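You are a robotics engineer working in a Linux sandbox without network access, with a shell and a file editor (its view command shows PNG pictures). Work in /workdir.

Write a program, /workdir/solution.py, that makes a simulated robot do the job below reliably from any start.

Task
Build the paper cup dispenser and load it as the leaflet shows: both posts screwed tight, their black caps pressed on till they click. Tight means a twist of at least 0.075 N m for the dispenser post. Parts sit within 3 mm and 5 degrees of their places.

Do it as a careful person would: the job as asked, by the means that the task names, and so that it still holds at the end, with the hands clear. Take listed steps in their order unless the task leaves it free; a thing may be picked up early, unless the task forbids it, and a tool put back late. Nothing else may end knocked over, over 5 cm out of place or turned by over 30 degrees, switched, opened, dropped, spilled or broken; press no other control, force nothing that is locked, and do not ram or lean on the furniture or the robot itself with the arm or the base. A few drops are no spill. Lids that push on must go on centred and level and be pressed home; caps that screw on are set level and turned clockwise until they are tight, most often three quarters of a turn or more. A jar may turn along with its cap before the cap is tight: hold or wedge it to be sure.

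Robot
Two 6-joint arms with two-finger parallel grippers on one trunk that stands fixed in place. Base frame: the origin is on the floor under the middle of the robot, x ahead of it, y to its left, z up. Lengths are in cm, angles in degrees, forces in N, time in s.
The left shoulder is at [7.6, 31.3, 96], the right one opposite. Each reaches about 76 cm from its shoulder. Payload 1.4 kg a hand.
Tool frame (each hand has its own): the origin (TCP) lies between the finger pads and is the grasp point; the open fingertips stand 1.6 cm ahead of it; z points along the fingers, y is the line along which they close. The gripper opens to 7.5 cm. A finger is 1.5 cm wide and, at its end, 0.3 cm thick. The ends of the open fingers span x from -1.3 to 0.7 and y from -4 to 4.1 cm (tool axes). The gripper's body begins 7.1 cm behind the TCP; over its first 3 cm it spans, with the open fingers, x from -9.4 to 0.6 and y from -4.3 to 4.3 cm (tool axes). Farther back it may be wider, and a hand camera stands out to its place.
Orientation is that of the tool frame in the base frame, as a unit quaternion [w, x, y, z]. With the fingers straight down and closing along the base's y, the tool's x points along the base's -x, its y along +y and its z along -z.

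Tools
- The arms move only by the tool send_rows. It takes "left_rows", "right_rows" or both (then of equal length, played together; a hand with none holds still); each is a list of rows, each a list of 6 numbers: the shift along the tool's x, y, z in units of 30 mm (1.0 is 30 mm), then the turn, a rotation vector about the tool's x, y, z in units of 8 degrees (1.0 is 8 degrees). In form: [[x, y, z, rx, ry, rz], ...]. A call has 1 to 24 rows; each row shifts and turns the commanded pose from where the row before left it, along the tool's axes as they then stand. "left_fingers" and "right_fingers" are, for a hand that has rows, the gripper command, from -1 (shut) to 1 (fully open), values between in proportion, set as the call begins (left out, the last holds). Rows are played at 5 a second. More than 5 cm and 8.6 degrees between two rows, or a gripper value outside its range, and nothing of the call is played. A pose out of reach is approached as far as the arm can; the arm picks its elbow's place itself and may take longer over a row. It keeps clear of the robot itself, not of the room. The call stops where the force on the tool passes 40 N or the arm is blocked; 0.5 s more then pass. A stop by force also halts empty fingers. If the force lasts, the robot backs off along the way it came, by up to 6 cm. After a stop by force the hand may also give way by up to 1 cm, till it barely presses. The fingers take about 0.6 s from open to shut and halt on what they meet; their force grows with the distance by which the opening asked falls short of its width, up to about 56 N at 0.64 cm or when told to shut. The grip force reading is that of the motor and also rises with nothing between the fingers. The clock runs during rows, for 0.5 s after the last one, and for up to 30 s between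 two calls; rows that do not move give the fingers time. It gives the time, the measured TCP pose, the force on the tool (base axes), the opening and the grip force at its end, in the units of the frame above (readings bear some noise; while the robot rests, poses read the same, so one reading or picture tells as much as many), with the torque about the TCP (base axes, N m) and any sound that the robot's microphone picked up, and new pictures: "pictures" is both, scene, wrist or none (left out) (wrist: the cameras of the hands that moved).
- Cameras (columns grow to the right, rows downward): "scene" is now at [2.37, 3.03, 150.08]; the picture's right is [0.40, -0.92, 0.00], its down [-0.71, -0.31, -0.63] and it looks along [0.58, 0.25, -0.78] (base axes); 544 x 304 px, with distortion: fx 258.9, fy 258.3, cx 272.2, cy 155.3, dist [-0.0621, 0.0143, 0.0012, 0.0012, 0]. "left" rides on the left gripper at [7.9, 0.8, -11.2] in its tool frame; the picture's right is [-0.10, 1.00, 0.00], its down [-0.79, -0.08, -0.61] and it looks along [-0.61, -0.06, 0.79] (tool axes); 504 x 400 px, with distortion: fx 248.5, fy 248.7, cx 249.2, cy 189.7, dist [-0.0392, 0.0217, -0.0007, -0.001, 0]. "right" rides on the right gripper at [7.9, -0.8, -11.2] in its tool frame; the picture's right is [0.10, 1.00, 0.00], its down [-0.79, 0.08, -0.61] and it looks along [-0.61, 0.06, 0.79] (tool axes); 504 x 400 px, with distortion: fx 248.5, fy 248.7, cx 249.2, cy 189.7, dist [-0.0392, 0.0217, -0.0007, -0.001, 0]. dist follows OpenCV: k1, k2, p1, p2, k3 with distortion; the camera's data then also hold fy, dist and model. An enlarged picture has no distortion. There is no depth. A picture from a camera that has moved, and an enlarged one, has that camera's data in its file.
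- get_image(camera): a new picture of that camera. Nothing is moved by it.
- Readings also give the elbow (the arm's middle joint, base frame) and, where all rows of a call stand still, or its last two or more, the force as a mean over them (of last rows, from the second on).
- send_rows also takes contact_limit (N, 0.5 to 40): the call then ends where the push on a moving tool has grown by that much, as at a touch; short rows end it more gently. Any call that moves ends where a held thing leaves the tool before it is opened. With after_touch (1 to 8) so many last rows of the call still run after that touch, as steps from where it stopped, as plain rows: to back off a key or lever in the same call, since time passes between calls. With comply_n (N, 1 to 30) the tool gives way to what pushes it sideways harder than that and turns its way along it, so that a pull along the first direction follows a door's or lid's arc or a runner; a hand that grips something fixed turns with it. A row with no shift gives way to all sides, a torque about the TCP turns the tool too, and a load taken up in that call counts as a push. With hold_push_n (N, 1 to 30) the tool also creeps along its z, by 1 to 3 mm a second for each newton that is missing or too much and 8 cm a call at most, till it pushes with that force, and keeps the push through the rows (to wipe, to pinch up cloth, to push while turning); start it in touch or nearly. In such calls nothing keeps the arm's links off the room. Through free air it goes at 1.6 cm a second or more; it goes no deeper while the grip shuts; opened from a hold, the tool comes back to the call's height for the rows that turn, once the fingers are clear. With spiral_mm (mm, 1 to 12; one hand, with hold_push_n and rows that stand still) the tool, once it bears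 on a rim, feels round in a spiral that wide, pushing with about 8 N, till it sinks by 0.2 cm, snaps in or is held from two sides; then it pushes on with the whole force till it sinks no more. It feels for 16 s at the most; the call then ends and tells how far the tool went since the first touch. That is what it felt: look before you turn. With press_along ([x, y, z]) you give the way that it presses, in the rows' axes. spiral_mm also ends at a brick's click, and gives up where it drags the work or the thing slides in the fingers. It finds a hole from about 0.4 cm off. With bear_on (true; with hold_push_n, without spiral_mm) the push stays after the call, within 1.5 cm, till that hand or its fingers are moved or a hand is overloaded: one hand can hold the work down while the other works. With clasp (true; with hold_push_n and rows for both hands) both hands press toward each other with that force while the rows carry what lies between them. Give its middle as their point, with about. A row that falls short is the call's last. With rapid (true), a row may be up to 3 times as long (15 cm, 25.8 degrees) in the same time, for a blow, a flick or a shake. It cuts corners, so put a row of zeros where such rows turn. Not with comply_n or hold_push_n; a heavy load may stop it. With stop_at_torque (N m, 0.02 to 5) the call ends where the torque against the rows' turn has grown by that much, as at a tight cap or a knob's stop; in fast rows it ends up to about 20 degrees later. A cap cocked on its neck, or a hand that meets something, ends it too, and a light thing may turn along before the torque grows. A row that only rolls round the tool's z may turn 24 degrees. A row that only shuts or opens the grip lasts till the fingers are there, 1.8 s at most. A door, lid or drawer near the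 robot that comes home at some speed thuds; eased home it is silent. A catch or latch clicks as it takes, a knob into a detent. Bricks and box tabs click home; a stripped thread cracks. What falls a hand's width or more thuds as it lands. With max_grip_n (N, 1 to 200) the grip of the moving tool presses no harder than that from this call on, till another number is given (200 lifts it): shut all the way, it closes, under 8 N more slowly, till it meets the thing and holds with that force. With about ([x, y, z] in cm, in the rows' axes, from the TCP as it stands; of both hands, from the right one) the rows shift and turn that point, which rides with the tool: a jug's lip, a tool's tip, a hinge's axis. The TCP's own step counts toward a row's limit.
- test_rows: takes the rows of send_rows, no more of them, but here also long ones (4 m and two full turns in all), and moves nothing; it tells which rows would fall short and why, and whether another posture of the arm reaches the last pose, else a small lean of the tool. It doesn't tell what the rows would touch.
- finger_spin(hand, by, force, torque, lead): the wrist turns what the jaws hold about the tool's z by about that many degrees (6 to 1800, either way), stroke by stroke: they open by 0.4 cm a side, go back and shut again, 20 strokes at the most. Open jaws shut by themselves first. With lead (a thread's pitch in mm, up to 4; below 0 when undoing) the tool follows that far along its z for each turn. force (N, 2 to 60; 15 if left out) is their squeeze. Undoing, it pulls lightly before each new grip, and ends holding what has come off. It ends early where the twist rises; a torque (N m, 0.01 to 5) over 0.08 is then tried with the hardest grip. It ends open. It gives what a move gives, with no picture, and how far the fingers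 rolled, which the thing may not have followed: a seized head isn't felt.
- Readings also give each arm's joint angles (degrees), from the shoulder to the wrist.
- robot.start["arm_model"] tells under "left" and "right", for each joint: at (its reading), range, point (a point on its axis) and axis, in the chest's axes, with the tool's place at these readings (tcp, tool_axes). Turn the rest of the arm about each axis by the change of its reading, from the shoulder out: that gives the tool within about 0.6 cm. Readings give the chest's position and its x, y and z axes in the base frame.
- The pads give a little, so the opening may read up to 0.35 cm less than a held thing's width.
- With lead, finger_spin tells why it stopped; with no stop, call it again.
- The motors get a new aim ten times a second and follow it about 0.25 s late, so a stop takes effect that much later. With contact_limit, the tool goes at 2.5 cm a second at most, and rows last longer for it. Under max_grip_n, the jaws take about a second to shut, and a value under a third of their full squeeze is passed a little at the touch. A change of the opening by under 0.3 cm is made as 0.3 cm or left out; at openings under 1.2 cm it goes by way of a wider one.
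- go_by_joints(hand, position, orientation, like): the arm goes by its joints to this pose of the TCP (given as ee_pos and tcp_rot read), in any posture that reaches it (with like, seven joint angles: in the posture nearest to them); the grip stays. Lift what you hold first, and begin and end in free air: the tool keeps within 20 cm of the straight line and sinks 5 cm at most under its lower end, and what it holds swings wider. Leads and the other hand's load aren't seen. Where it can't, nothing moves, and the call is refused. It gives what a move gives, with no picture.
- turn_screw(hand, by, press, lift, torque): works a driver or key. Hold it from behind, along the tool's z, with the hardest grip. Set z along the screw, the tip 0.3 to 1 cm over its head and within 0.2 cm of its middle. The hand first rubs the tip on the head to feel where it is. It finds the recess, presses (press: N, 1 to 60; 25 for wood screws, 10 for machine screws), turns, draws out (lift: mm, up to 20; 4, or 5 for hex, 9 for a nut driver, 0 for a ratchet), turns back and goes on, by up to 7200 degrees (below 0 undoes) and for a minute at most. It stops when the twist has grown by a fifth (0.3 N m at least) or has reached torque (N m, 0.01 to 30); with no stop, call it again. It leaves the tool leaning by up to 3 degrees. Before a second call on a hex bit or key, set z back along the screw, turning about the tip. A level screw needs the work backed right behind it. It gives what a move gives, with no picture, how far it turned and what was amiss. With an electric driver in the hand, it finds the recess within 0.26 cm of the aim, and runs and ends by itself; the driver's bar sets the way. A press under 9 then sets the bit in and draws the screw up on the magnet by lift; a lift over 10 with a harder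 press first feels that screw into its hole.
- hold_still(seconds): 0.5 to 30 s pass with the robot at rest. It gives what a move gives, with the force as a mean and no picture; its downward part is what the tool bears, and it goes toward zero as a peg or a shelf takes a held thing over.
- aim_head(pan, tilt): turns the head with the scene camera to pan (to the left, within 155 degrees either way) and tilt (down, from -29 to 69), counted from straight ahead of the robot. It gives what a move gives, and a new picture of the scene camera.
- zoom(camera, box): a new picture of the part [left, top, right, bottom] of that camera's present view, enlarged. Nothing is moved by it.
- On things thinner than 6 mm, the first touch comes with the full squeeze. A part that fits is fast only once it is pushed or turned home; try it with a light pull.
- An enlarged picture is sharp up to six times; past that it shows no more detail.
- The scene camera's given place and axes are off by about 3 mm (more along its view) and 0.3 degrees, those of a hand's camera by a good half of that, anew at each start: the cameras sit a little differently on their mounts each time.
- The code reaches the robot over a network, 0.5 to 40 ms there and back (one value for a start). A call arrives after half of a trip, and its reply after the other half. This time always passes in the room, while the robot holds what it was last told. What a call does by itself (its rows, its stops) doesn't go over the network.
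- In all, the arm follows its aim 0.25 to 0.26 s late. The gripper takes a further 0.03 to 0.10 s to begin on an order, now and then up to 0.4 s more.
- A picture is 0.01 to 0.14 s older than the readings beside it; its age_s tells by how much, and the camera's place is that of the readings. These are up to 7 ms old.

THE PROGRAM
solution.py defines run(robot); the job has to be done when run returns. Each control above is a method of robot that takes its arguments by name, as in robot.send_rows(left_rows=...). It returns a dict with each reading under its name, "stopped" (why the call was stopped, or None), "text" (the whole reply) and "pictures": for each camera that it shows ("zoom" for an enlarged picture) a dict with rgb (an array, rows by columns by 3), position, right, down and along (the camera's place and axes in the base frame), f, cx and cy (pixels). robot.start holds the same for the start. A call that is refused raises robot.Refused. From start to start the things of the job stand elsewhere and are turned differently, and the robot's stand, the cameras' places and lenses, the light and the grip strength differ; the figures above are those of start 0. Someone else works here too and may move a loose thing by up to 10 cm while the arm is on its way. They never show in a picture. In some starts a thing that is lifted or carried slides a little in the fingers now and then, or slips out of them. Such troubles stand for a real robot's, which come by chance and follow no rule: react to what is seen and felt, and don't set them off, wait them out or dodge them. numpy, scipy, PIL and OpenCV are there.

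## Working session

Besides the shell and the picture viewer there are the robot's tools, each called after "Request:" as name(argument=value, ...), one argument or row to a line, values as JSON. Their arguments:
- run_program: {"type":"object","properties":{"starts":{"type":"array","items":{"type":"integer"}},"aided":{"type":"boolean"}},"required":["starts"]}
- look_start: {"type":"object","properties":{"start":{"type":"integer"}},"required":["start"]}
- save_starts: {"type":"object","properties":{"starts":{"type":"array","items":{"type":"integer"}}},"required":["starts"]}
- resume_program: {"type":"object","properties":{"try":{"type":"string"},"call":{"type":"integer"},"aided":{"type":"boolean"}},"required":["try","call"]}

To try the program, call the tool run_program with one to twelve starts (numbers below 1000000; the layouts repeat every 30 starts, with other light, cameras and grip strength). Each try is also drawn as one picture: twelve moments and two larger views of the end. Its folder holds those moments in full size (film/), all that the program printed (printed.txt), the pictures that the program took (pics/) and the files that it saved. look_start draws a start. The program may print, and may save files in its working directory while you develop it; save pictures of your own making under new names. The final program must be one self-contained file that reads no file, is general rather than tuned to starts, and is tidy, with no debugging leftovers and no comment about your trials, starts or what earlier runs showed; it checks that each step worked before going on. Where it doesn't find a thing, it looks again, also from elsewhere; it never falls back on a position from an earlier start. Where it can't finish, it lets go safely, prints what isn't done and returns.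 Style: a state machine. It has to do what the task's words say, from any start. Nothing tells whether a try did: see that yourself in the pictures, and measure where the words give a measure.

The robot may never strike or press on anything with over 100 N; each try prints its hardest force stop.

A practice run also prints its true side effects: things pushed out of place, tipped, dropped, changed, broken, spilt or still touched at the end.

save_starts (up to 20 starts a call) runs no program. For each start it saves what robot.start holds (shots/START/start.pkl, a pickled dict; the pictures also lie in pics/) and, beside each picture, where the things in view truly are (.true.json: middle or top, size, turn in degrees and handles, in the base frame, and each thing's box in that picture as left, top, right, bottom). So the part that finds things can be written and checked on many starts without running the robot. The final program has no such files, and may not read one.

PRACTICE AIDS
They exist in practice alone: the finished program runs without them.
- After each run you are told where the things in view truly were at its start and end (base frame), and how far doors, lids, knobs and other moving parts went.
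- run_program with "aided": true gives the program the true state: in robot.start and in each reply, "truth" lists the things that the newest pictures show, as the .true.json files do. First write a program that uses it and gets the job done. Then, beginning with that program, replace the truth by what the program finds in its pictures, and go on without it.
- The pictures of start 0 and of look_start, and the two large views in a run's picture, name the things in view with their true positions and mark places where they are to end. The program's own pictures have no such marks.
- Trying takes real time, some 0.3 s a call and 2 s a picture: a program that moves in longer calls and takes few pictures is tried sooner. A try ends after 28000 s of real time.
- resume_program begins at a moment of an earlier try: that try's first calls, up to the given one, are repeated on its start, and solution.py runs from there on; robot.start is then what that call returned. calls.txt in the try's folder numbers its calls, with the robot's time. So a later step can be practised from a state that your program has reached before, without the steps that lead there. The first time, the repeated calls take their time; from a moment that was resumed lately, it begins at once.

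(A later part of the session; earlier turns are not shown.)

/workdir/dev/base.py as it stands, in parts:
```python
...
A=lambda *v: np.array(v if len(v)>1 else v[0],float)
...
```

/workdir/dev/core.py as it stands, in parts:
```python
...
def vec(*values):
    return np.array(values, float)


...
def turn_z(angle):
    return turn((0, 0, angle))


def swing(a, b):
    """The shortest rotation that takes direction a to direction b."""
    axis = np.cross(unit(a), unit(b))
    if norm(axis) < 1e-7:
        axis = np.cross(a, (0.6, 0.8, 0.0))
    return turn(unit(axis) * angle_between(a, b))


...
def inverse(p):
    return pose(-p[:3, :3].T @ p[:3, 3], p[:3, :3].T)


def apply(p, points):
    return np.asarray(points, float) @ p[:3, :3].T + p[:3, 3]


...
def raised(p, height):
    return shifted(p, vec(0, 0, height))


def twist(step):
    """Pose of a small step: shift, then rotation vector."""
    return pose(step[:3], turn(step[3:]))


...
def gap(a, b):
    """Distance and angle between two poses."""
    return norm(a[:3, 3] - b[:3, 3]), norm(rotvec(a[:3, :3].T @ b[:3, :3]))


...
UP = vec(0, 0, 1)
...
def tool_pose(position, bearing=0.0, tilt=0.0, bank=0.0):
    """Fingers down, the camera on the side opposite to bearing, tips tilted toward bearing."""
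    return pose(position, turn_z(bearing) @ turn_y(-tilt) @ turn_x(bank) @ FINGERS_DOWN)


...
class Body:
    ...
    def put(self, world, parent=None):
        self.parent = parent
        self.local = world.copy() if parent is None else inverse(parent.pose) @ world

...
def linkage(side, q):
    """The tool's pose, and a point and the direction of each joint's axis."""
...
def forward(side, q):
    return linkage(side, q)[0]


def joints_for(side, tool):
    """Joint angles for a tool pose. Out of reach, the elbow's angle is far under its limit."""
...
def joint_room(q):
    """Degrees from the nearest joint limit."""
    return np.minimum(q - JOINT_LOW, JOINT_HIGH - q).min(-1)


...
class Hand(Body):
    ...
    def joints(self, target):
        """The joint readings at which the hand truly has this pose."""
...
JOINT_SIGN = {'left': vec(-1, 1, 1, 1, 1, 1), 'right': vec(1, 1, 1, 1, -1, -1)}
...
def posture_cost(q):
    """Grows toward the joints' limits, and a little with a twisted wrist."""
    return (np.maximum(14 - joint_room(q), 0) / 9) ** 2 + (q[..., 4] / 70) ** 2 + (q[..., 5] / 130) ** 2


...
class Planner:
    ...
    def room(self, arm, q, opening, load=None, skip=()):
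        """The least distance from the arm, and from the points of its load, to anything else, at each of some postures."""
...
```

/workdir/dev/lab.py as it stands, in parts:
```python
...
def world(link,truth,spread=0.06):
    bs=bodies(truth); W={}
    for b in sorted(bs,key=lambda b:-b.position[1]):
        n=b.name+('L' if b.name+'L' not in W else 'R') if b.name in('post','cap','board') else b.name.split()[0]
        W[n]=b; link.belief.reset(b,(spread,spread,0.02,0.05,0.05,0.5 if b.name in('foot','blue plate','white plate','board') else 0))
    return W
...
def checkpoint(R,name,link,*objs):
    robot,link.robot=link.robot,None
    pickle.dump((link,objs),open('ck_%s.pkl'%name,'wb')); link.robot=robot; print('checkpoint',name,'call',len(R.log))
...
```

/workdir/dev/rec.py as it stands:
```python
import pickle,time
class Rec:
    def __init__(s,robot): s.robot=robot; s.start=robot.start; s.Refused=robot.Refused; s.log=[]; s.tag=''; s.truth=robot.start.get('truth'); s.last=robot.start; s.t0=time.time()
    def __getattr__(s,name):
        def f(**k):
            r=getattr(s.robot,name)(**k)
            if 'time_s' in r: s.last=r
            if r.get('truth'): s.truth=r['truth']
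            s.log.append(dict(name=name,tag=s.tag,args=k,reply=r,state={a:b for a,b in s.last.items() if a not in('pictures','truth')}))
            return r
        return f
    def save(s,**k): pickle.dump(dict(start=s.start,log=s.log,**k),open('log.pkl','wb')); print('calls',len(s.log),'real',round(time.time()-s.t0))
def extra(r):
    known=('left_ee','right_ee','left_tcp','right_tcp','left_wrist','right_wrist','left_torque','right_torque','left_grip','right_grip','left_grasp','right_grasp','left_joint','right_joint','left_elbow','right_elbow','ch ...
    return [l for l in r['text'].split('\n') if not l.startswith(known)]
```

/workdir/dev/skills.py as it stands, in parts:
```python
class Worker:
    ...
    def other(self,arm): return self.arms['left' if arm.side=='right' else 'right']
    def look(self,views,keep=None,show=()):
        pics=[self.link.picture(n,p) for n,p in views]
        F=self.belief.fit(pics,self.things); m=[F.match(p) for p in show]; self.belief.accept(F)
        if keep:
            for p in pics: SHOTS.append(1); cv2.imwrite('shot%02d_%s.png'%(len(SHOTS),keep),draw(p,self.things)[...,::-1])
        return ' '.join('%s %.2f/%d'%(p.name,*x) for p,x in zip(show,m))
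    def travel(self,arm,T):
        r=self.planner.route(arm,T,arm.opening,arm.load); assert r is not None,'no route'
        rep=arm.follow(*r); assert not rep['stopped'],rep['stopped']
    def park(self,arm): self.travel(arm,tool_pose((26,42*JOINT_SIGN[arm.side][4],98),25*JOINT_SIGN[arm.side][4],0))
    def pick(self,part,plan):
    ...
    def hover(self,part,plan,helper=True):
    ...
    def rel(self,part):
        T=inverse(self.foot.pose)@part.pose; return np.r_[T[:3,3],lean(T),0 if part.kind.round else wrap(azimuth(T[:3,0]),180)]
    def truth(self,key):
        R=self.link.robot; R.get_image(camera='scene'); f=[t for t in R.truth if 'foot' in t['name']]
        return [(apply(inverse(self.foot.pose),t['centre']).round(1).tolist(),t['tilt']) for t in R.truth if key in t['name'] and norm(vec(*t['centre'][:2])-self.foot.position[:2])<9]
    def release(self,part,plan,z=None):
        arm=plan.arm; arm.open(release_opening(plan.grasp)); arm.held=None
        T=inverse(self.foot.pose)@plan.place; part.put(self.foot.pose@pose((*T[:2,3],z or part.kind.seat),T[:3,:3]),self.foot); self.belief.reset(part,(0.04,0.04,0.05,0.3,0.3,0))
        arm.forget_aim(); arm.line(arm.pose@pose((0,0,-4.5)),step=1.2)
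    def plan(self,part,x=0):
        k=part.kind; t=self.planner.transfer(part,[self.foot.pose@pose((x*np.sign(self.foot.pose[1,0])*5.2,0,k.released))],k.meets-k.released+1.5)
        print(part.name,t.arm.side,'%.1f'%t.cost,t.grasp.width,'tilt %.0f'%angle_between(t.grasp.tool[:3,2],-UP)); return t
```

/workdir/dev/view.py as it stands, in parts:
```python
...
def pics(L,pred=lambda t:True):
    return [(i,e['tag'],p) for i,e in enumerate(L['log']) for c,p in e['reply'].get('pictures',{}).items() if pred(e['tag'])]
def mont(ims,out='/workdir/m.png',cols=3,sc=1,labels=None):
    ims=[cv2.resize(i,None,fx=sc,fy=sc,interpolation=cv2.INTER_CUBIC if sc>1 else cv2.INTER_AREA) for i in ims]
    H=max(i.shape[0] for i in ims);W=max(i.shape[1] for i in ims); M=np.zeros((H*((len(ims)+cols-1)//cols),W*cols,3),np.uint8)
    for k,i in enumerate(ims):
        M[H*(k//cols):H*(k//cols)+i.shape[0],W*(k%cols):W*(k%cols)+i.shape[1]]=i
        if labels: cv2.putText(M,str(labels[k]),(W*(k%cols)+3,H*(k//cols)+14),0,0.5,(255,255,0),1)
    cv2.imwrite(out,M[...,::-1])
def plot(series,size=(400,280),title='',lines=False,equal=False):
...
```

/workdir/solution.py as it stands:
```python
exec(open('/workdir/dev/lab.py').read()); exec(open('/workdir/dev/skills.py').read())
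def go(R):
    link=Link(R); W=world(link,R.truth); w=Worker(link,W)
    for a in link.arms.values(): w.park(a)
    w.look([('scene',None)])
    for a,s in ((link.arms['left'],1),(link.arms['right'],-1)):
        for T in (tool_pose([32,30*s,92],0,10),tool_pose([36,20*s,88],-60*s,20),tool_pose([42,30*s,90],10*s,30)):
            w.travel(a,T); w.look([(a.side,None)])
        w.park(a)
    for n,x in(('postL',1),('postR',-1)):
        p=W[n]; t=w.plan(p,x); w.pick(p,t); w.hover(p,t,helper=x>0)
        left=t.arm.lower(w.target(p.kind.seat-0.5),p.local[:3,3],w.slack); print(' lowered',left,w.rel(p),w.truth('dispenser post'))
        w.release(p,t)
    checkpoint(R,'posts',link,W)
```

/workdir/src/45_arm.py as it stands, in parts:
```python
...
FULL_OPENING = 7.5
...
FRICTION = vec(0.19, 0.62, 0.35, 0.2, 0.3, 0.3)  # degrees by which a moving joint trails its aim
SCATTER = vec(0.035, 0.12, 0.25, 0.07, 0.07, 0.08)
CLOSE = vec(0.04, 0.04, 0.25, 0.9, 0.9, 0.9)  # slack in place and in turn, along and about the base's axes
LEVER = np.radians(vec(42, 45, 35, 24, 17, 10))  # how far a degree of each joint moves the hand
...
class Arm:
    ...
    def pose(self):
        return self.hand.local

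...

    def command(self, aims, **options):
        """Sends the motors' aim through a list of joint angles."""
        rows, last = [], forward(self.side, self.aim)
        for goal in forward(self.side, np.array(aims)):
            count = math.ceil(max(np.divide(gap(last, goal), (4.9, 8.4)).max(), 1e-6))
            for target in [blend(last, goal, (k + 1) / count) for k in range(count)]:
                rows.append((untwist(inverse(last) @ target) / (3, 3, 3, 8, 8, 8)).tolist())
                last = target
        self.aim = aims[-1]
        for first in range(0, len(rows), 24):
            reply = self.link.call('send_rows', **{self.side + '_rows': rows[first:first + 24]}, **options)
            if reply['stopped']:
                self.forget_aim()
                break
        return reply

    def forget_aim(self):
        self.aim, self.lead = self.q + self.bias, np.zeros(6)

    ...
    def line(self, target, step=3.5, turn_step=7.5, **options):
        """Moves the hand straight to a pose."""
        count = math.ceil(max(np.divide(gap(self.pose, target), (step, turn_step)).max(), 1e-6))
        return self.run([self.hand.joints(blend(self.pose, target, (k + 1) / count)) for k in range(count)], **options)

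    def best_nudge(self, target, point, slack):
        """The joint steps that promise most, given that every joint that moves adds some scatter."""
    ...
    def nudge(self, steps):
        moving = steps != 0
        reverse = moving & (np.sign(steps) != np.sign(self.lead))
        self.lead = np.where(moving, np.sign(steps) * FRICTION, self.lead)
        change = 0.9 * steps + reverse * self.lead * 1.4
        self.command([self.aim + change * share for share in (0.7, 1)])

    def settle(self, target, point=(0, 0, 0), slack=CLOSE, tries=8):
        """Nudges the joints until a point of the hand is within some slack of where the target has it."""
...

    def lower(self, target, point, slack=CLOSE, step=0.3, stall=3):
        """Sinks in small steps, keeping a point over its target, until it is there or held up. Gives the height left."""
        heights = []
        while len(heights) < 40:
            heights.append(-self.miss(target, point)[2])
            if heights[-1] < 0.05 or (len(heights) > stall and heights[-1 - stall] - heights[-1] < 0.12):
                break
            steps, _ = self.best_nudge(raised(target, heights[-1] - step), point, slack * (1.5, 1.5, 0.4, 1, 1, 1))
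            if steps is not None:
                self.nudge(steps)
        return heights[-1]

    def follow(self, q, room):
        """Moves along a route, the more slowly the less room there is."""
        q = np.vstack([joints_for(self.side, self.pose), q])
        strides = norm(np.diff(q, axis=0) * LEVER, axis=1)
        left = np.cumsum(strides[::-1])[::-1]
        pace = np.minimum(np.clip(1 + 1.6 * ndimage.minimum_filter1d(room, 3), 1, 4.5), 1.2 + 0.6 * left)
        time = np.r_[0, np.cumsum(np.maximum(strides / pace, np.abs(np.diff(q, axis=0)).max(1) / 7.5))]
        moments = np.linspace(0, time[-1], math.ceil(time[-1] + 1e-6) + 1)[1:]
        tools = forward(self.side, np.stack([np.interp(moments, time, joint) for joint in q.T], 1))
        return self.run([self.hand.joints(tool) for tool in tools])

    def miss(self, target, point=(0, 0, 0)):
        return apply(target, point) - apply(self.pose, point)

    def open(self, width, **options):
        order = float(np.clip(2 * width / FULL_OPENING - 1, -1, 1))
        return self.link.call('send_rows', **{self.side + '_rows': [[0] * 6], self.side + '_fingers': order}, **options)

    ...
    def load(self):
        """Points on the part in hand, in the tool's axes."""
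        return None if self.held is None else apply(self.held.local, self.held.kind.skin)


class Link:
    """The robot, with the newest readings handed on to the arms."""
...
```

```bash
cd /workdir; for r in 011 012 013 014; do echo "=== $r"; cat runs/${r}_start13/solution.py; tail -n 30 runs/${r}_start13/printed.txt | cut -c1-220; done; ls pics; tail -5 runs/015_start13/calls.txt | cut -c1-200
```

```text
=== 011
exec(open('/workdir/dev/lab.py').read())
def go(R):
    link=Link(R); W=world(link,R.truth); bs=[b for b in W.values() if b.name!='tube']; a=link.arms['left']; b=link.arms['right']; bel=link.belief
    b.line(tool_pose([25,-45,99]))
    print(see(link,[('scene',None)],bs))
    for T in (tool_pose([32,30,92],0,10),tool_pose([36,20,88],-60,20),tool_pose([42,32,90],10,30)):
        a.line(T); print(see(link,[('left',None)],bs))
    post,foot=W['postL'],W['foot']
    G=tool_pose(apply(post.pose,(0,0,12.3)),9,32); P=G@pose((0,0,-5))
    a.line(raised(P,3)); a.open(3.5); a.line(P); print(see(link,[('left',None)],bs,keep='pre'))
    a.line(P); a.line(G,step=1.5); print(see(link,[('left',None)],bs)); a.settle(G,slack=(0.08,0.08,0.3,1,1,1))
    a.open(0,max_grip_n=30); R.hold_still(seconds=0.5); link.hand_on(R.last); print('grip',a.opening,a.squeeze)
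    post.put(post.pose,a.hand); bel.reset(post,(0.15,0.15,0.15,1.5,1.5,0))
    a.line(raised(a.pose,3),step=1); a.line(raised(a.pose,3)); print(truth_of(R,'dispenser post'),post.position)
    print(see(link,[('left',None),('scene',corners(post))],[post],bs,keep='held'),post.position,lean(post.pose))
    stud=max((apply(foot.pose,(s*5.2,0,0)) for s in(-1,1)),key=lambda p:p[1])
    def hand_for(z,bearing):
        want=pose((stud[0],stud[1],z)); T=want@inverse(post.local)
        return pose((stud[0],stud[1],0),turn_z(bearing-azimuth(T[:3,2])))@pose((-stud[0],-stud[1],0))@T
    a.line(hand_for(80,-27)); a.line(hand_for(76.3,-27))
    for T in (tool_pose([32,-25,92],0,10),tool_pose([36,-20,88],60,20),tool_pose([38,-12,85],50,30)):
        b.line(T); print(see(link,[('right',None)],bs))
    zone=stud+np.array(list(itertools.product((-3,3),(-3,3),(0,7))))
    print(see(link,[('left',None),('right',corners(foot,(0,8))),('scene',corners(foot,(0,8)))],[post,foot],bs,keep='above'))
    for k in range(2):
        stud=max((apply(foot.pose,(s*5.2,0,0)) for s in(-1,1)),key=lambda p:p[1])
        a.settle(hand_for(75.7,-27),post.local[:3,3])
        print(see(link,[('left',zone),('right',zone),('scene',zone)],[post,foot],bs,keep='near' if k else None),post.position-stud,lean(post.pose))
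    print(truth_of(R,'dispenser post'),stud)
    checkpoint(R,'above',link,W)
    for k in range(8):
        a.run([a.hand.joints(hand_for(75.7-0.3*(k+1),-27))],free=False); print(k,post.position-stud,a.force,extra(R.last))
    print(see(link,[('right',zone)],[post,foot],bs,keep='down'),post.position-stud,lean(post.pose))
    print(truth_of(R,'dispenser'),stud)
    checkpoint(R,'down',link,W)
post 0.45/68 blue 0.48/70 board 0.76/95 collar 0.45/55 cap 0.61/29 foot 0.59/85 cap 0.58/29 cups 0.41/41 lid 0.54/45 board 0.83/95 white 0.66/70 post 0.43/67
post 0.54/8 blue 0.56/73 board 0.83/93 collar 0.58/71 cap 0.57/27 foot 0.52/88 cups 0.50/24 board 0.81/39
board 0.83/49 collar 0.75/99 cap 0.61/28 foot 0.41/90 cups 0.46/7 lid 0.45/47 board 0.82/50 white 0.43/34 post 0.50/10
post 0.43/75 blue 0.64/85 board 0.84/69 collar 0.65/93 cap 0.59/10 foot 0.78/13
post 0.51/104 board 0.82/42
post 0.60/106 board 0.79/48
grip 1.11 30.5
[([57.7, 38.4, 88.3], -90.0, 1, [79.0, 97.6]), ([57.8, -25.5, 83.1], -90.0, 0, [73.8, 92.4])] [57.69 38.54 79.13]
post 0.71/139 [57.68 38.56 79.15] 1.8695926428731882
post 0.36/30 board 0.73/15 foot 0.46/86 cap 0.54/29 cups 0.45/16 lid 0.58/33 board 0.71/91 white 0.70/92 post 0.46/40
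post 0.40/30 blue 0.46/17 board 0.75/37 collar 0.31/47 cap 0.39/26 foot 0.45/93 cap 0.57/28 cups 0.52/48 lid 0.50/61 board 0.68/81 white 0.72/105 post 0.34/25
post 0.32/34 board 0.71/64 foot 0.49/102 cap 0.58/29 cups 0.50/40 lid 0.48/69 board 0.75/69 white 0.89/13
post 0.66/205 foot 0.61/527
post 0.64/350 foot 0.68/463 [-0.01  0.08  2.52] 0.5886063353178695
post 0.66/347 foot 0.68/465 [-0.13  0.16  2.56] 0.5938608425197645
[([48.1, 8.1, 84.8], -125.0, 1, [75.5, 94.1]), ([57.8, -25.5, 83.1], -90.0, 0, [73.8, 92.4])] [48.4   7.98 72.98]
checkpoint above call 56
0 [ 0.19 -0.21  2.89] [-6.4  2.8 -0.1] []
1 [ 0.33 -0.04  2.51] [ 1.5 -0.3  1. ] []
2 [ 0.2  -0.14  2.33] [ 4.3 -1.7  1.9] []
3 [ 0.17 -0.03  2.26] [-1.   0.4  3.1] []
4 [ 0.14 -0.05  1.62] [-0.2 -0.6  0.4] []
5 [ 0.17 -0.03  1.62] [-0.9  0.3  3. ] []
6 [ 0.17 -0.08  1.61] [-1.3  1.   5.8] []
7 [ 0.23 -0.1   1.61] [ 0.6 -0.2  7.4] []
post 0.52/118 foot 0.60/146 [0.06 0.05 1.62] 0.15425761851258205
[([49.5, 2.9, 74.1], -78.0, 0, [73.0, 75.3]), ([64.7, 34.3, 78.0], -90.0, 0, [73.0, 83.0]), ([45.3, -15.5, 75.2], 104.0, 0, [73.8, 76.6]), ([48.4, 7.9, 83.9], -126.0, 0, [74.6, 93.2]), ([57.8, -25.5, 83.1], -90.0, 0, [73
checkpoint down call 66
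calls 66 real 77
=== 012
exec(open('/workdir/dev/lab.py').read())
def go(R):
    link,W=restore(R,11,'down'); bs=[b for b in W.values() if b.name!='tube']; a=link.arms['left']; b=link.arms['right']; bel=link.belief
    post,foot=W['postL'],W['foot']
    stud=max((apply(foot.pose,(s*5.2,0,0)) for s in(-1,1)),key=lambda p:p[1]); zone=stud+np.array(list(itertools.product((-3,3),(-3,3),(0,7))))
    def tr():
        R.get_image(camera='right'); R.get_image(camera='scene')
        return [(t['name'][-4:],t['centre'],t['yaw'],t['tilt']) for t in R.truth if ('foot' in t['name'] or 'dispenser post' in t['name']) and t['centre'][1]>-15]
    z=a.pose[2,3]
    def arc(b0,b1,dz,step,**k):
        n=math.ceil(abs(b1-b0)/step)
        return a.run([a.hand.joints(tool_pose((stud[0],stud[1],z+dz),b0+(b1-b0)*i/n,32)) for i in range(0,n+1)],**k)
    r=arc(-27,-77,-0.6,6,free=False); print(r['left_torque'],a.force,extra(r),tr())
    post.put(post.pose,foot)
    for k in range(16):
        a.open(2.6)
        if k==0: print('released',tr())
        arc(-77,23,0,8); a.settle(tool_pose((stud[0],stud[1],z),23,32),slack=(0.12,0.12,0.3,1,1,1),tries=3)
        a.open(0,max_grip_n=20); w=a.opening
        r=arc(23,-77,-0.6,6,free=False); print(k,w,a.squeeze,r['left_torque'],a.force,extra(r),tr())
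    a.open(2.6); print(see(link,[('right',zone)],[post,foot],bs,keep='down'))
    checkpoint(R,'screwed',link,W)
[-0.04, -0.09, 0.06] [-8.4  2.2  0. ] [] [('foot', [49.5, 2.9, 74.1], -78.0, 0), ('post', [48.4, 7.9, 83.9], -176.0, 0)]
released [('foot', [49.5, 2.9, 74.1], -78.0, 0), ('post', [48.4, 7.9, 83.9], -176.0, 0)]
0 1.11 21.5 [0.09, -0.04, 0.09] [-7.7  2.2  1.6] [] [('foot', [49.5, 2.9, 74.1], -78.0, 0), ('post', [48.4, 7.9, 83.9], 88.0, 0)]
1 1.11 19.9 [0.02, 0.08, 0.05] [-5.7  1.6  1.8] [] [('foot', [49.5, 2.9, 74.1], -78.0, 0), ('post', [48.4, 7.9, 83.8], -11.0, 0)]
2 1.12 22.8 [0.04, -0.04, 0.06] [-6.9  1.9  1.6] [] [('foot', [49.5, 2.9, 74.1], -78.0, 0), ('post', [48.4, 7.9, 83.8], -110.0, 0)]
3 1.11 19.9 [0.01, 0.06, 0.12] [-6.4  1.5  1.2] [] [('foot', [49.5, 2.9, 74.1], -78.0, 0), ('post', [48.4, 7.9, 83.8], 153.0, 0)]
4 1.11 20.4 [0.05, 0.04, 0.08] [-5.4  2.6  1.9] [] [('foot', [49.5, 2.9, 74.1], -78.0, 0), ('post', [48.4, 7.9, 83.8], 53.0, 0)]
5 1.12 21.3 [0.05, 0.03, 0.08] [-4.2  0.1  0.9] [] [('foot', [49.5, 2.9, 74.1], -78.0, 0), ('post', [48.4, 7.9, 83.7], -45.0, 0)]
6 1.11 19.3 [0.06, -0.08, 0.08] [-5.6  1.9  1.1] [] [('foot', [49.5, 2.9, 74.1], -78.0, 0), ('post', [48.4, 7.9, 83.7], -143.0, 0)]
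7 1.12 22.0 [0.0, 0.01, 0.08] [-5.8  2.   0.8] [] [('foot', [49.5, 2.9, 74.1], -78.0, 0), ('post', [48.4, 8.0, 83.7], 117.0, 0)]
8 1.11 20.4 [0.1, -0.08, 0.12] [-8.8  1.   0.9] [] [('foot', [49.5, 2.9, 74.1], -78.0, 0), ('post', [48.4, 8.0, 83.7], 21.0, 0)]
9 1.12 21.3 [0.0, -0.05, 0.04] [-6.1  1.6  1.6] [] [('foot', [49.5, 2.9, 74.1], -78.0, 0), ('post', [48.4, 7.9, 83.6], -79.0, 0)]
10 1.12 21.7 [0.05, -0.07, 0.04] [-5.6  1.2  1.1] [] [('foot', [49.5, 2.9, 74.1], -78.0, 0), ('post', [48.4, 7.9, 83.6], -178.0, 0)]
11 1.11 20.4 [0.01, -0.05, 0.09] [-7.   2.6  0.8] [] [('foot', [49.5, 2.9, 74.1], -78.0, 0), ('post', [48.4, 7.9, 83.6], 84.0, 0)]
12 1.12 21.1 [0.09, -0.02, 0.1] [-8.5  2.7  1.8] [] [('foot', [49.5, 2.9, 74.1], -78.0, 0), ('post', [48.4, 8.0, 83.5], -16.0, 0)]
13 1.12 21.8 [0.11, 0.08, 0.06] [ 2.8 -0.6  3.1] [] [('foot', [49.5, 2.9, 74.1], -78.0, 0), ('post', [48.4, 8.0, 83.5], -112.0, 0)]
14 1.12 20.8 [0.01, -0.07, 0.15] [-2.1 -0.9  0.3] [] [('foot', [49.5, 2.9, 74.1], -78.0, 0), ('post', [48.4, 8.0, 83.5], -115.0, 0)]
15 1.11 19.5 [0.03, -0.01, 0.08] [-5.4  2.1  0.1] [] [('foot', [49.5, 2.9, 74.1], -78.0, 0), ('post', [48.4, 8.0, 83.5], -117.0, 0)]
post 0.51/121 foot 0.61/142
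checkpoint screwed call 109
calls 109 real 229
=== 013
exec(open('/workdir/dev/lab.py').read())
def go(R):
    link,W=restore(R,12,'screwed'); bs=[b for b in W.values() if b.name!='tube']; a=link.arms['left']; b=link.arms['right']; bel=link.belief
    post,foot=W['postL'],W['foot']
    stud=max((apply(foot.pose,(s*5.2,0,0)) for s in(-1,1)),key=lambda p:p[1]); zone=stud+np.array(list(itertools.product((-3,3),(-3,3),(0,7))))
    def tr():
        R.get_image(camera='scene')
        return [(t['name'][-4:],t['centre'],t['yaw'],t['tilt']) for t in R.truth if ('foot' in t['name'] or 'dispenser post' in t['name']) and t['centre'][1]>-15]
    z=a.pose[2,3]+0.3
    def arc(b0,b1,dz,step,**k):
        n=math.ceil(abs(b1-b0)/step)
        return a.run([a.hand.joints(tool_pose((stud[0],stud[1],z+dz),b0+(b1-b0)*i/n,32)) for i in range(1,n+1)],**k)
    cur=-77
    for g in (0,10,20,30,45,200):
        a.open(2.6); arc(cur,3,0,8); a.settle(tool_pose((stud[0],stud[1],z),3,32),slack=(0.08,0.08,0.3,1,1,1),tries=5)
        if g: a.open(0,max_grip_n=g)
        out=[]; lag=[]
        for k in range(6):
            r=arc(3-8*k,3-8*k-8,0,4,free=False); out.append(r['left_torque'][2]); lag.append(a.aim-a.q)
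            if extra(r): print(extra(r))
        cur=-45
        print(g,a.opening,a.squeeze,out,np.mean(lag[2:],0),tr())
    a.open(3); a.line(a.pose@pose((0,0,-6)))
    p=apply(foot.pose,(4,-6.3,1.9)); T=tool_pose(p,12,25); b.open(0); b.line(raised(T,3)); b.line(T)
    d=foot.pose[:3,1]
    for k in range(7):
        b.line(shifted(T,d*0.7*(k+1)),free=False); print(k,(b.pose[:3,3]-p)@d,b.force,tr()[0])
    b.line(T,free=False); b.line(raised(T,5))
0 2.61 0.0 [0.09, 0.05, 0.08, 0.09, 0.1, 0.07] [-0.01 -0.24  0.17 -0.28 -0.25 -0.19] [('foot', [49.5, 2.9, 74.1], -78.0, 0), ('post', [48.4, 8.0, 83.5], -117.0, 0)]
10 1.16 7.9 [0.07, 0.1, 0.13, 0.12, 0.08, 0.06] [-0.05 -0.13 -0.08  0.04 -0.4  -0.44] [('foot', [49.5, 2.9, 74.1], -78.0, 0), ('post', [48.4, 7.9, 83.5], -117.0, 0)]
20 1.12 20.2 [0.06, 0.16, 0.18, 0.11, 0.14, 0.14] [ 0.    0.09 -0.4   0.41 -0.52 -0.75] [('foot', [49.5, 2.9, 74.1], -78.0, 0), ('post', [48.4, 8.0, 83.5], -117.0, 0)]
30 1.11 30.7 [0.19, 0.2, 0.2, 0.24, 0.17, 0.21] [-0.06 -0.03 -0.48  0.22 -0.56 -0.9 ] [('foot', [49.5, 2.9, 74.1], -78.0, 0), ('post', [48.4, 8.0, 83.5], -126.0, 0)]
45 1.09 41.3 [0.28, 0.27, 0.14, 0.22, 0.26, 0.21] [ 0.02  0.1  -0.42 -0.02 -0.68 -1.24] [('foot', [49.5, 2.9, 74.1], -78.0, 0), ('post', [48.4, 8.0, 83.5], -126.0, 0)]
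200 1.09 51.9 [0.23, 0.25, 0.24, 0.31, 0.27, 0.23] [ 0.06  0.23 -0.59  0.11 -0.81 -1.37] [('foot', [49.5, 2.9, 74.1], -78.0, 0), ('post', [48.4, 8.0, 83.5], -126.0, 0)]
0 -0.024817884767492426 [-7.  -3.1  5.3] ('foot', [49.5, 2.9, 74.1], -78.0, 0)
1 0.12674618173482904 [-8.8 -3.9  7.3] ('foot', [49.5, 2.9, 74.1], -78.0, 0)
2 0.3848043186606644 [-8.7 -2.9  6.7] ('foot', [49.5, 2.9, 74.1], -78.0, 0)
3 0.5885399927080556 [-13.1  -5.6   9.1] ('foot', [49.5, 2.9, 74.1], -78.0, 0)
4 0.6357125396084957 [-12.3  -4.3   9. ] ('foot', [49.5, 2.9, 74.1], -78.0, 0)
5 0.70852447369385 [-14.1  -4.7   9.8] ('foot', [49.5, 2.9, 74.1], -78.0, 0)
6 0.7563010847003466 [-15.1  -5.4  11. ] ('foot', [49.5, 2.9, 74.1], -78.0, 0)
calls 88 real 116
=== 014
exec(open('/workdir/dev/lab.py').read())
def go(R):
    link=Link(R); W=world(link,R.truth); bs=[b for b in W.values() if b.name!='tube']; a=link.arms['left']; b=link.arms['right']; bel=link.belief
    b.line(tool_pose([25,-45,99])); see(link,[('scene',None)],bs)
    for T in (tool_pose([32,30,92],0,10),tool_pose([36,20,88],-60,20),tool_pose([42,32,90],10,30)):
        a.line(T); see(link,[('left',None)],bs)
    for T in (tool_pose([32,-25,92],0,10),tool_pose([36,-20,88],60,20),tool_pose([36,-12,92],85,50)):
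        b.line(T); see(link,[('right',None)],bs)
    out=[]
    for T in (tool_pose([42,14,86],0,0),tool_pose([38,14,86],90,0),tool_pose([38,14,86],-90,0)):
        a.line(T); see(link,[('left',None)],bs)
        p=link.picture('right',apply(a.pose,list(itertools.product((-10,10),(-6,6),(2,-26)))))
        out.append((p.rgb,p.f,p.centre,inverse(a.pose)@b.camera.pose))
    pickle.dump(out,open('hand.pkl','wb'))
calls 23 real 44
98 97.0 s send_rows
99 98.0 s send_rows
100 98.0 s get_image
101 99.0 s send_rows
102 100.3 s send_rows
```

```bash
cd /workdir; python -c "
from dev.view import *
L=load(3)
for i,t,p in pics(L): print(i,t,p['rgb'].shape,round(p['f']))
" | head -40; python -c "
from dev.view import *
L=load(15)
print(L['log'][20]['reply']['text']); print(L['log'][20]['reply'].keys())"
```

```text
0.97 times; it has an f, cx and cy of its own
dict_keys(['stopped', 'text', '0.97 times; it has an f, cx and cy of its own', 'truth', 'pictures'])Traceback (most recent call last):
  File "<string>", line 3, in <module>
    L=load(3)
  File "/workdir/dev/view.py", line 2, in load
    def load(run): return pickle.load(open(glob.glob(f'/workdir/runs/{int(run):03d}_*/log.pkl')[0],'rb'))
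                                           ~~~~~~~~~~~~~~~~~~~~~~~~~~~~~~~~~~~~~~~~~~~~~~~~~~~~^^^
IndexError: list index out of range
```

```bash
cd /workdir; ls -la pics pics/* | head -30; ls runs/003_start0 runs/003_start0/pics | head -60
```

```text
pics:
total 8
drwxr-xr-x 2 agent agent 4096 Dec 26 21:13 .
drwxr-xr-x 8 agent agent 4096 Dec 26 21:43 ..
runs/003_start0:
calls.txt
film
film.png
pics
printed.txt
solution.py

runs/003_start0/pics:
000_left.json
000_left.png
000_right.json
000_right.png
000_scene.json
000_scene.png
001_zoom.json
001_zoom.png
002_zoom.json
002_zoom.png
003_zoom.json
003_zoom.png
004_zoom.json
004_zoom.png
005_zoom.json
005_zoom.png
006_zoom.json
006_zoom.png
007_zoom.json
007_zoom.png
008_zoom.json
008_zoom.png
009_zoom.json
009_zoom.png
010_zoom.json
010_zoom.png
011_zoom.json
011_zoom.png
012_zoom.json
012_zoom.png
013_zoom.json
013_zoom.pngls: cannot access 'pics/*': No such file or directory
```

```bash
cd /workdir; python -c "
from dev.view import *
fs=sorted(glob.glob('runs/003_start0/pics/0*_zoom.png'))[:13]
mont([cv2.imread(f)[...,::-1] for f in fs],cols=3,sc=0.9,labels=[f[-12:-9] for f in fs])"
```

```text
(no output)
```

View /workdir/m.png

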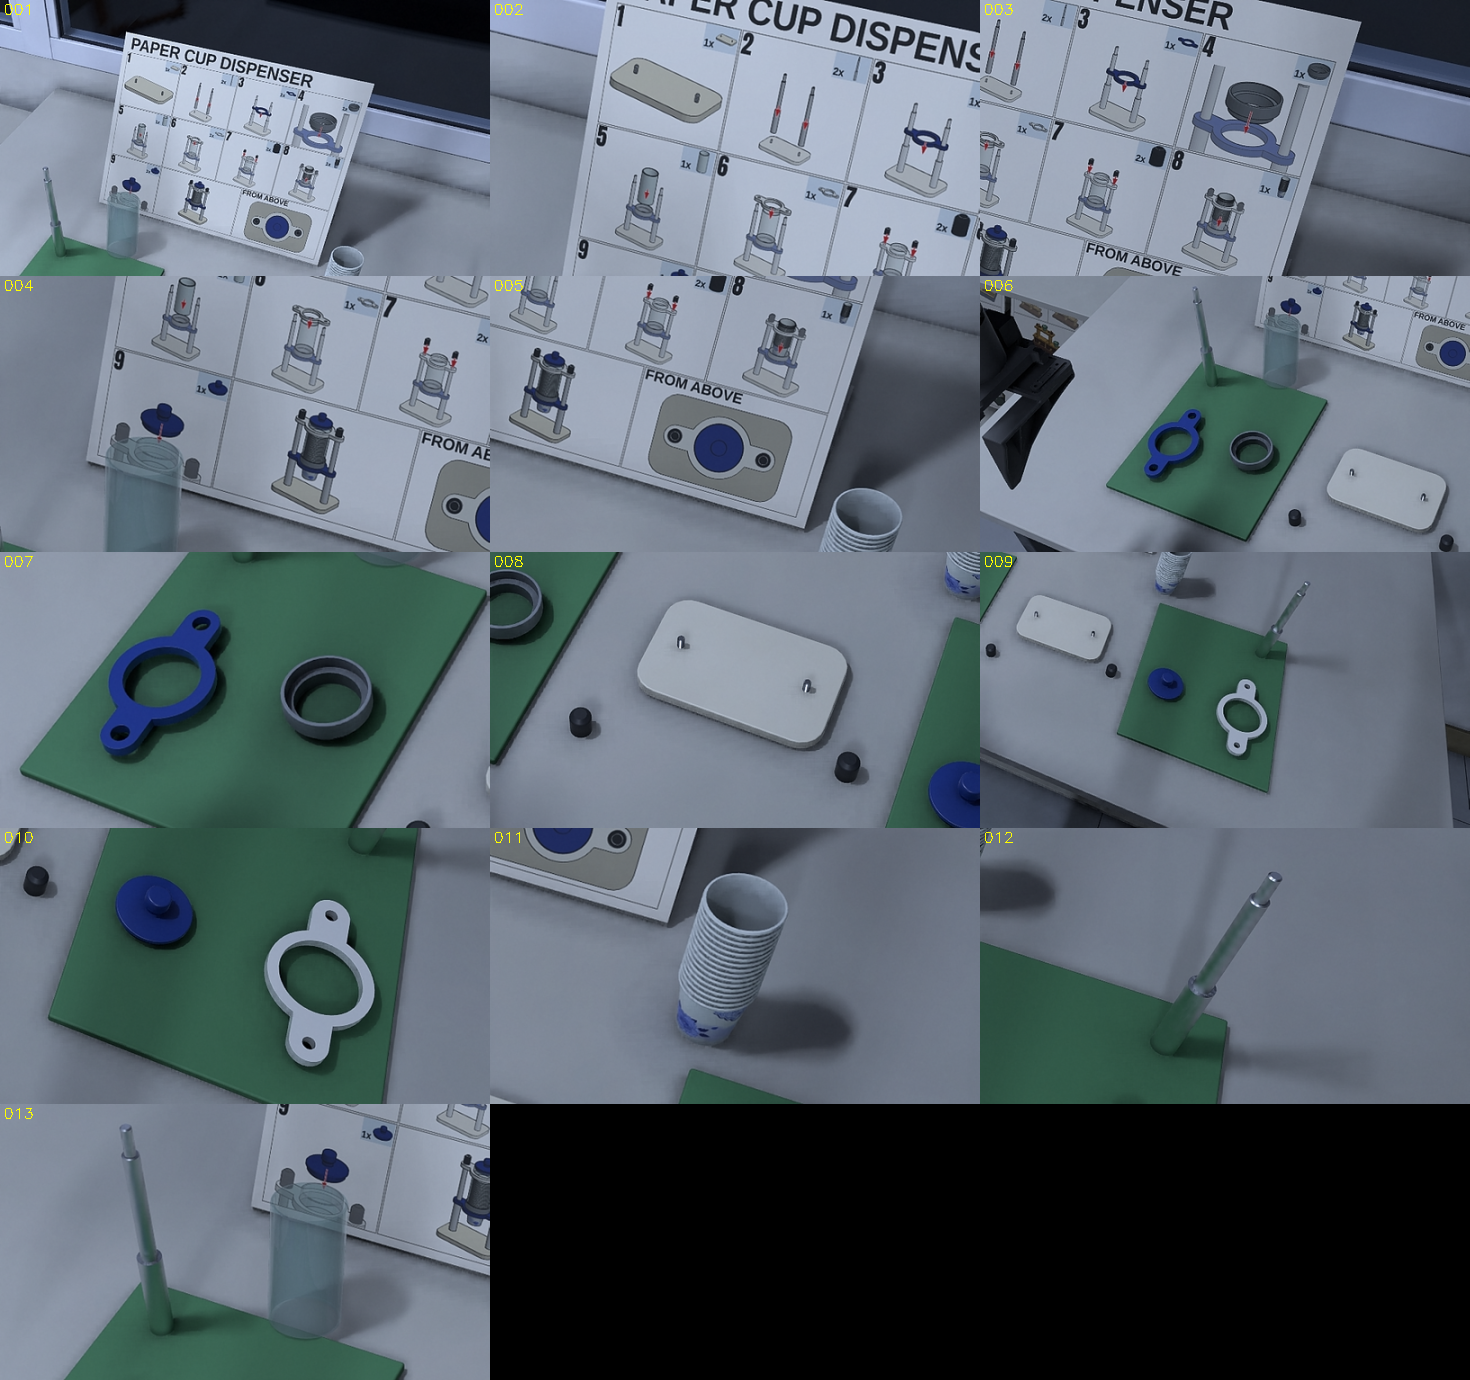

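```bash
cd /workdir; cat > t.py <<'E'
exec(open('/workdir/dev/lab.py').read())
D={'left':[], 'right':[]}
for run in (11,14,15):
    L=load(run)
    for side in D:
        Q=lambda r:(vec(*r[side+'_joint angles'])[[0,1,3,4,5,6]]-(0,0,0,0,90,0))*JOINT_SIGN[side]; C=forward(side,Q(L['start']))
        for e in L['log']:
            rows=e['args'].get(side+'_rows',[])
            for r in rows: C=C@twist(np.array(r)*(3,3,3,8,8,8))
            if rows:
                r=e['reply']; q=Q(r); T,P,A=linkage(side,q); F=vec(*r[side+'_wrist_force']); M=vec(*r[side+'_torque'])
                tau=np.array([A[j]@(M+np.cross((T[:3,3]-P[j])/100,F)) for j in range(6)])
                D[side].append(np.r_[run,joints_for(side,C)-q,tau])
ims=[]
for j in range(6):
    S=[]
    for side in D:
        d=np.array(D[side])
        for run in (11,14,15):
            k=d[:,0]==run; S.append((d[k,1+j],d[k,7+j]))
    ims.append(plot(S,title='j%d'%j))
    x=np.concatenate([s[0]-s[0].mean() for s in S]); y=np.concatenate([s[1]-s[1].mean() for s in S]); print(j,np.degrees(x@y/(x@x)),np.std(y-x*(x@y/(x@x))))
mont(ims)
E
python t.py
```

```text
0 -0.048469536556147365 0.3027084259341975
1 -11.449243233799198 0.7337592120352826
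2 -8.679905616815459 1.1685527313330109
3 -5.2219325050296534 0.8355204116701413
4 3.3905025129534403 0.12069089358639053
5 -0.03900545525757437 0.08147307384789626
```

View /workdir/m.png

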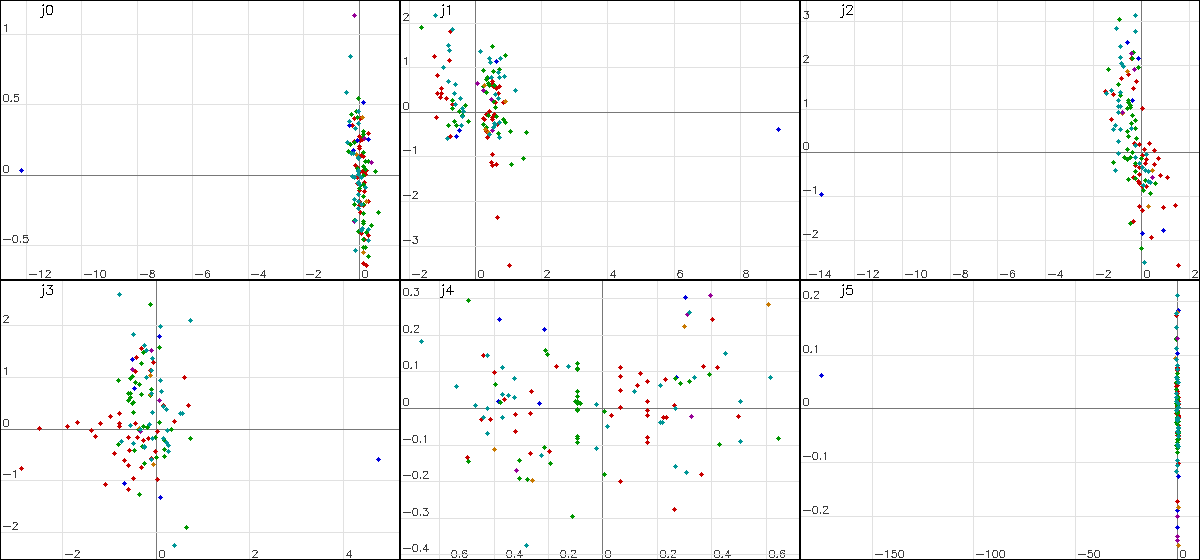

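```bash
cd /workdir; python - <<'E'
import re
s=open('src/45_arm.py').read()
a=s.index('    def lower('); b=s.index('    def follow(')
s=s[:a]+'''    def sink(self, target, point, touch, slack=CLOSE, step=0.25, push=0.45):
        """Sinks in small steps, keeping a point over its target, until it is there or held up. Gives the height left.

        Nothing can hold it up until it is within touch of the target.
        """
        height, owed = -self.miss(target, point)[2], 0
        for _ in range(40):
            if height < 0.05 or owed > push:
                break
            steps, _ = self.best_nudge(raised(target, height - step), point, slack * (1.5, 1.5, 0.3, 1, 1, 1))
            if steps is not None:
                self.nudge(steps)
            before, height = height, -self.miss(target, point)[2]
            owed = max(owed + step - (before - height), 0) if height < touch else 0
        return height

'''+s[b:]
s=s.replace("SCATTER = vec(0.035, 0.12, 0.25, 0.07, 0.07, 0.08)","SCATTER = vec(0.035, 0.14, 0.25, 0.09, 0.11, 0.13)")
s=s.replace("change = 0.9 * steps + reverse * self.lead * 1.4","change = 0.85 * steps + reverse * self.lead * REVERSAL")
s=s.replace("CLOSE = vec(","REVERSAL = vec(1.1, 1.7, 1.3, 0.8, 1.1, 1.3)  # how many times its friction a joint takes up when it turns back\nCLOSE = vec(")
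s=s.replace('''        for first in range(0, len(rows), 24):''','''        rows = [[0] * 6] * wait + rows
        if opening is not None:
            options[self.side + '_fingers'] = float(np.clip(2 * opening / FULL_OPENING - 1, -1, 1))
        for first in range(0, len(rows), 24):''')
s=s.replace('''    def command(self, aims, **options):
        """Sends the motors' aim through a list of joint angles."""''','''    def command(self, aims, opening=None, wait=0, **options):
        """Sends the motors' aim through a list of joint angles, after some rows of waiting for the fingers."""''')
open('src/45_arm.py','w').write(s)
s=open('dev/skills.py').read()
s+='''
    def strokes(self,post,plan):
        arm=plan.arm; axis=pose(apply(self.foot.pose,(*(inverse(self.foot.pose)@plan.place)[:2,3],1.5)))
        start=pose(post.position).dot(np.eye(4)); tool=axis@pose(rotation=swing(post.pose[:3,2],UP))@inverse(start)@arm.pose
        angles=np.arange(-160,161,4); tools=np.array([axis@pose(rotation=turn_z(a))@inverse(axis)@tool for a in angles])
        q=joints_for(arm.side,tools); ok=(joint_room(q)>6)&(self.planner.room(arm,q,2.8,skip=[post])>0.7); ok[40]=True
        lab=ndimage.label(ok)[0]; idx=np.flatnonzero(lab==lab[40]); cost=posture_cost(q); n=min(len(idx),31)
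        first=min(idx[:len(idx)-n+1],key=lambda i:cost[i:i+n].sum()); print(' stroke range',angles[idx[[0,-1]]],angles[[first,first+n-1]])
        return tools,first,first+n-1
    def screw(self,post,plan):
        arm=plan.arm; tools,lo,hi=self.strokes(post,plan); R=self.link.robot
        def arc(a,b,dz,**k): return arm.run([arm.hand.joints(raised(tools[i],dz)) for i in np.linspace(a,b,2+abs(a-b)//2).round().astype(int)[1:]],**k)
        at=40; total=0; tight=0
        T=inverse(self.foot.pose)@plan.place; post.put(self.foot.pose@pose((*T[:2,3],1.5)),self.foot); arm.held=None
        for k in range(22):
            if k: arc(at,hi,0.1,opening=2.8,wait=1); at=hi; miss=arm.miss(tools[hi]); arm.settle(tools[hi],slack=vec(.2,.2,.5,2,2,2),tries=2)
            r=arc(at,lo,-0.3,free=False,opening=0,wait=2,max_grip_n=36,stop_at_torque=0.11)
            now=int(np.argmin([gap(t,arm.pose)[1] for t in tools])); total+=(at-now)*4; at=now
            print(' stroke',k,total,k and miss,arm.opening,arm.squeeze,r[arm.side+'_torque'],arm.aim-arm.q,r['stopped'],extra(r),self.yaw('dispenser post',post))
            tight=tight+1 if r['stopped'] else 0
            if tight>=2 and total>1300 or total>1800: break
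    def yaw(self,key,part):
        R=self.link.robot; R.get_image(camera='scene'); return [(t['yaw'],t['foot_top_z'][0]) for t in R.truth if key in t['name'] and norm(vec(*t['centre'])-part.middle)<3]
'''
open('dev/skills.py','w').write(s)
E
cat > solution.py <<'E'
exec(open('/workdir/dev/lab.py').read()); exec(open('/workdir/dev/skills.py').read())
def go(R):
    link=Link(R); W=world(link,R.truth); w=Worker(link,W)
    for a in link.arms.values(): w.park(a)
    w.look([('scene',None)])
    for a,s in ((link.arms['left'],1),(link.arms['right'],-1)):
        for T in (tool_pose([32,30*s,92],0,10),tool_pose([36,20*s,88],-60*s,20),tool_pose([42,30*s,90],10*s,30)):
            w.travel(a,T); w.look([(a.side,None)])
        w.park(a)
    for n,x in(('postL',1),('postR',-1)):
        p=W[n]; t=w.plan(p,x); w.pick(p,t); 
        for k in range(4):
            w.hover(p,t,helper=k==0)
            left=t.arm.sink(w.target(p.kind.seat-0.5),p.local[:3,3],0.7+0.6,w.slack); print(' lowered',left,w.rel(p),w.truth('dispenser post'))
            if left<0.85: break
            t.arm.forget_aim(); t.arm.line(w.target(3.8),step=1)
        w.park(w.other(t.arm)); w.screw(p,t); a=t.arm
        if x<0:
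            a.forget_aim(); base=a.aim.copy(); out=[]
            for j,amp in enumerate((2,2.5,2.5,4,4,4)):
                for s in (1,-1):
                    r=a.command([base+s*amp*np.eye(6)[j]]*2); out.append((a.aim-a.q,a.q,r[a.side+'_wrist_force'],r[a.side+'_torque']))
            a.command([base]); pickle.dump(out,open('stiff.pkl','wb'))
        w.release(p,t,1.2)
    checkpoint(R,'posts',link,W)
E
```

```text
(no output)
```

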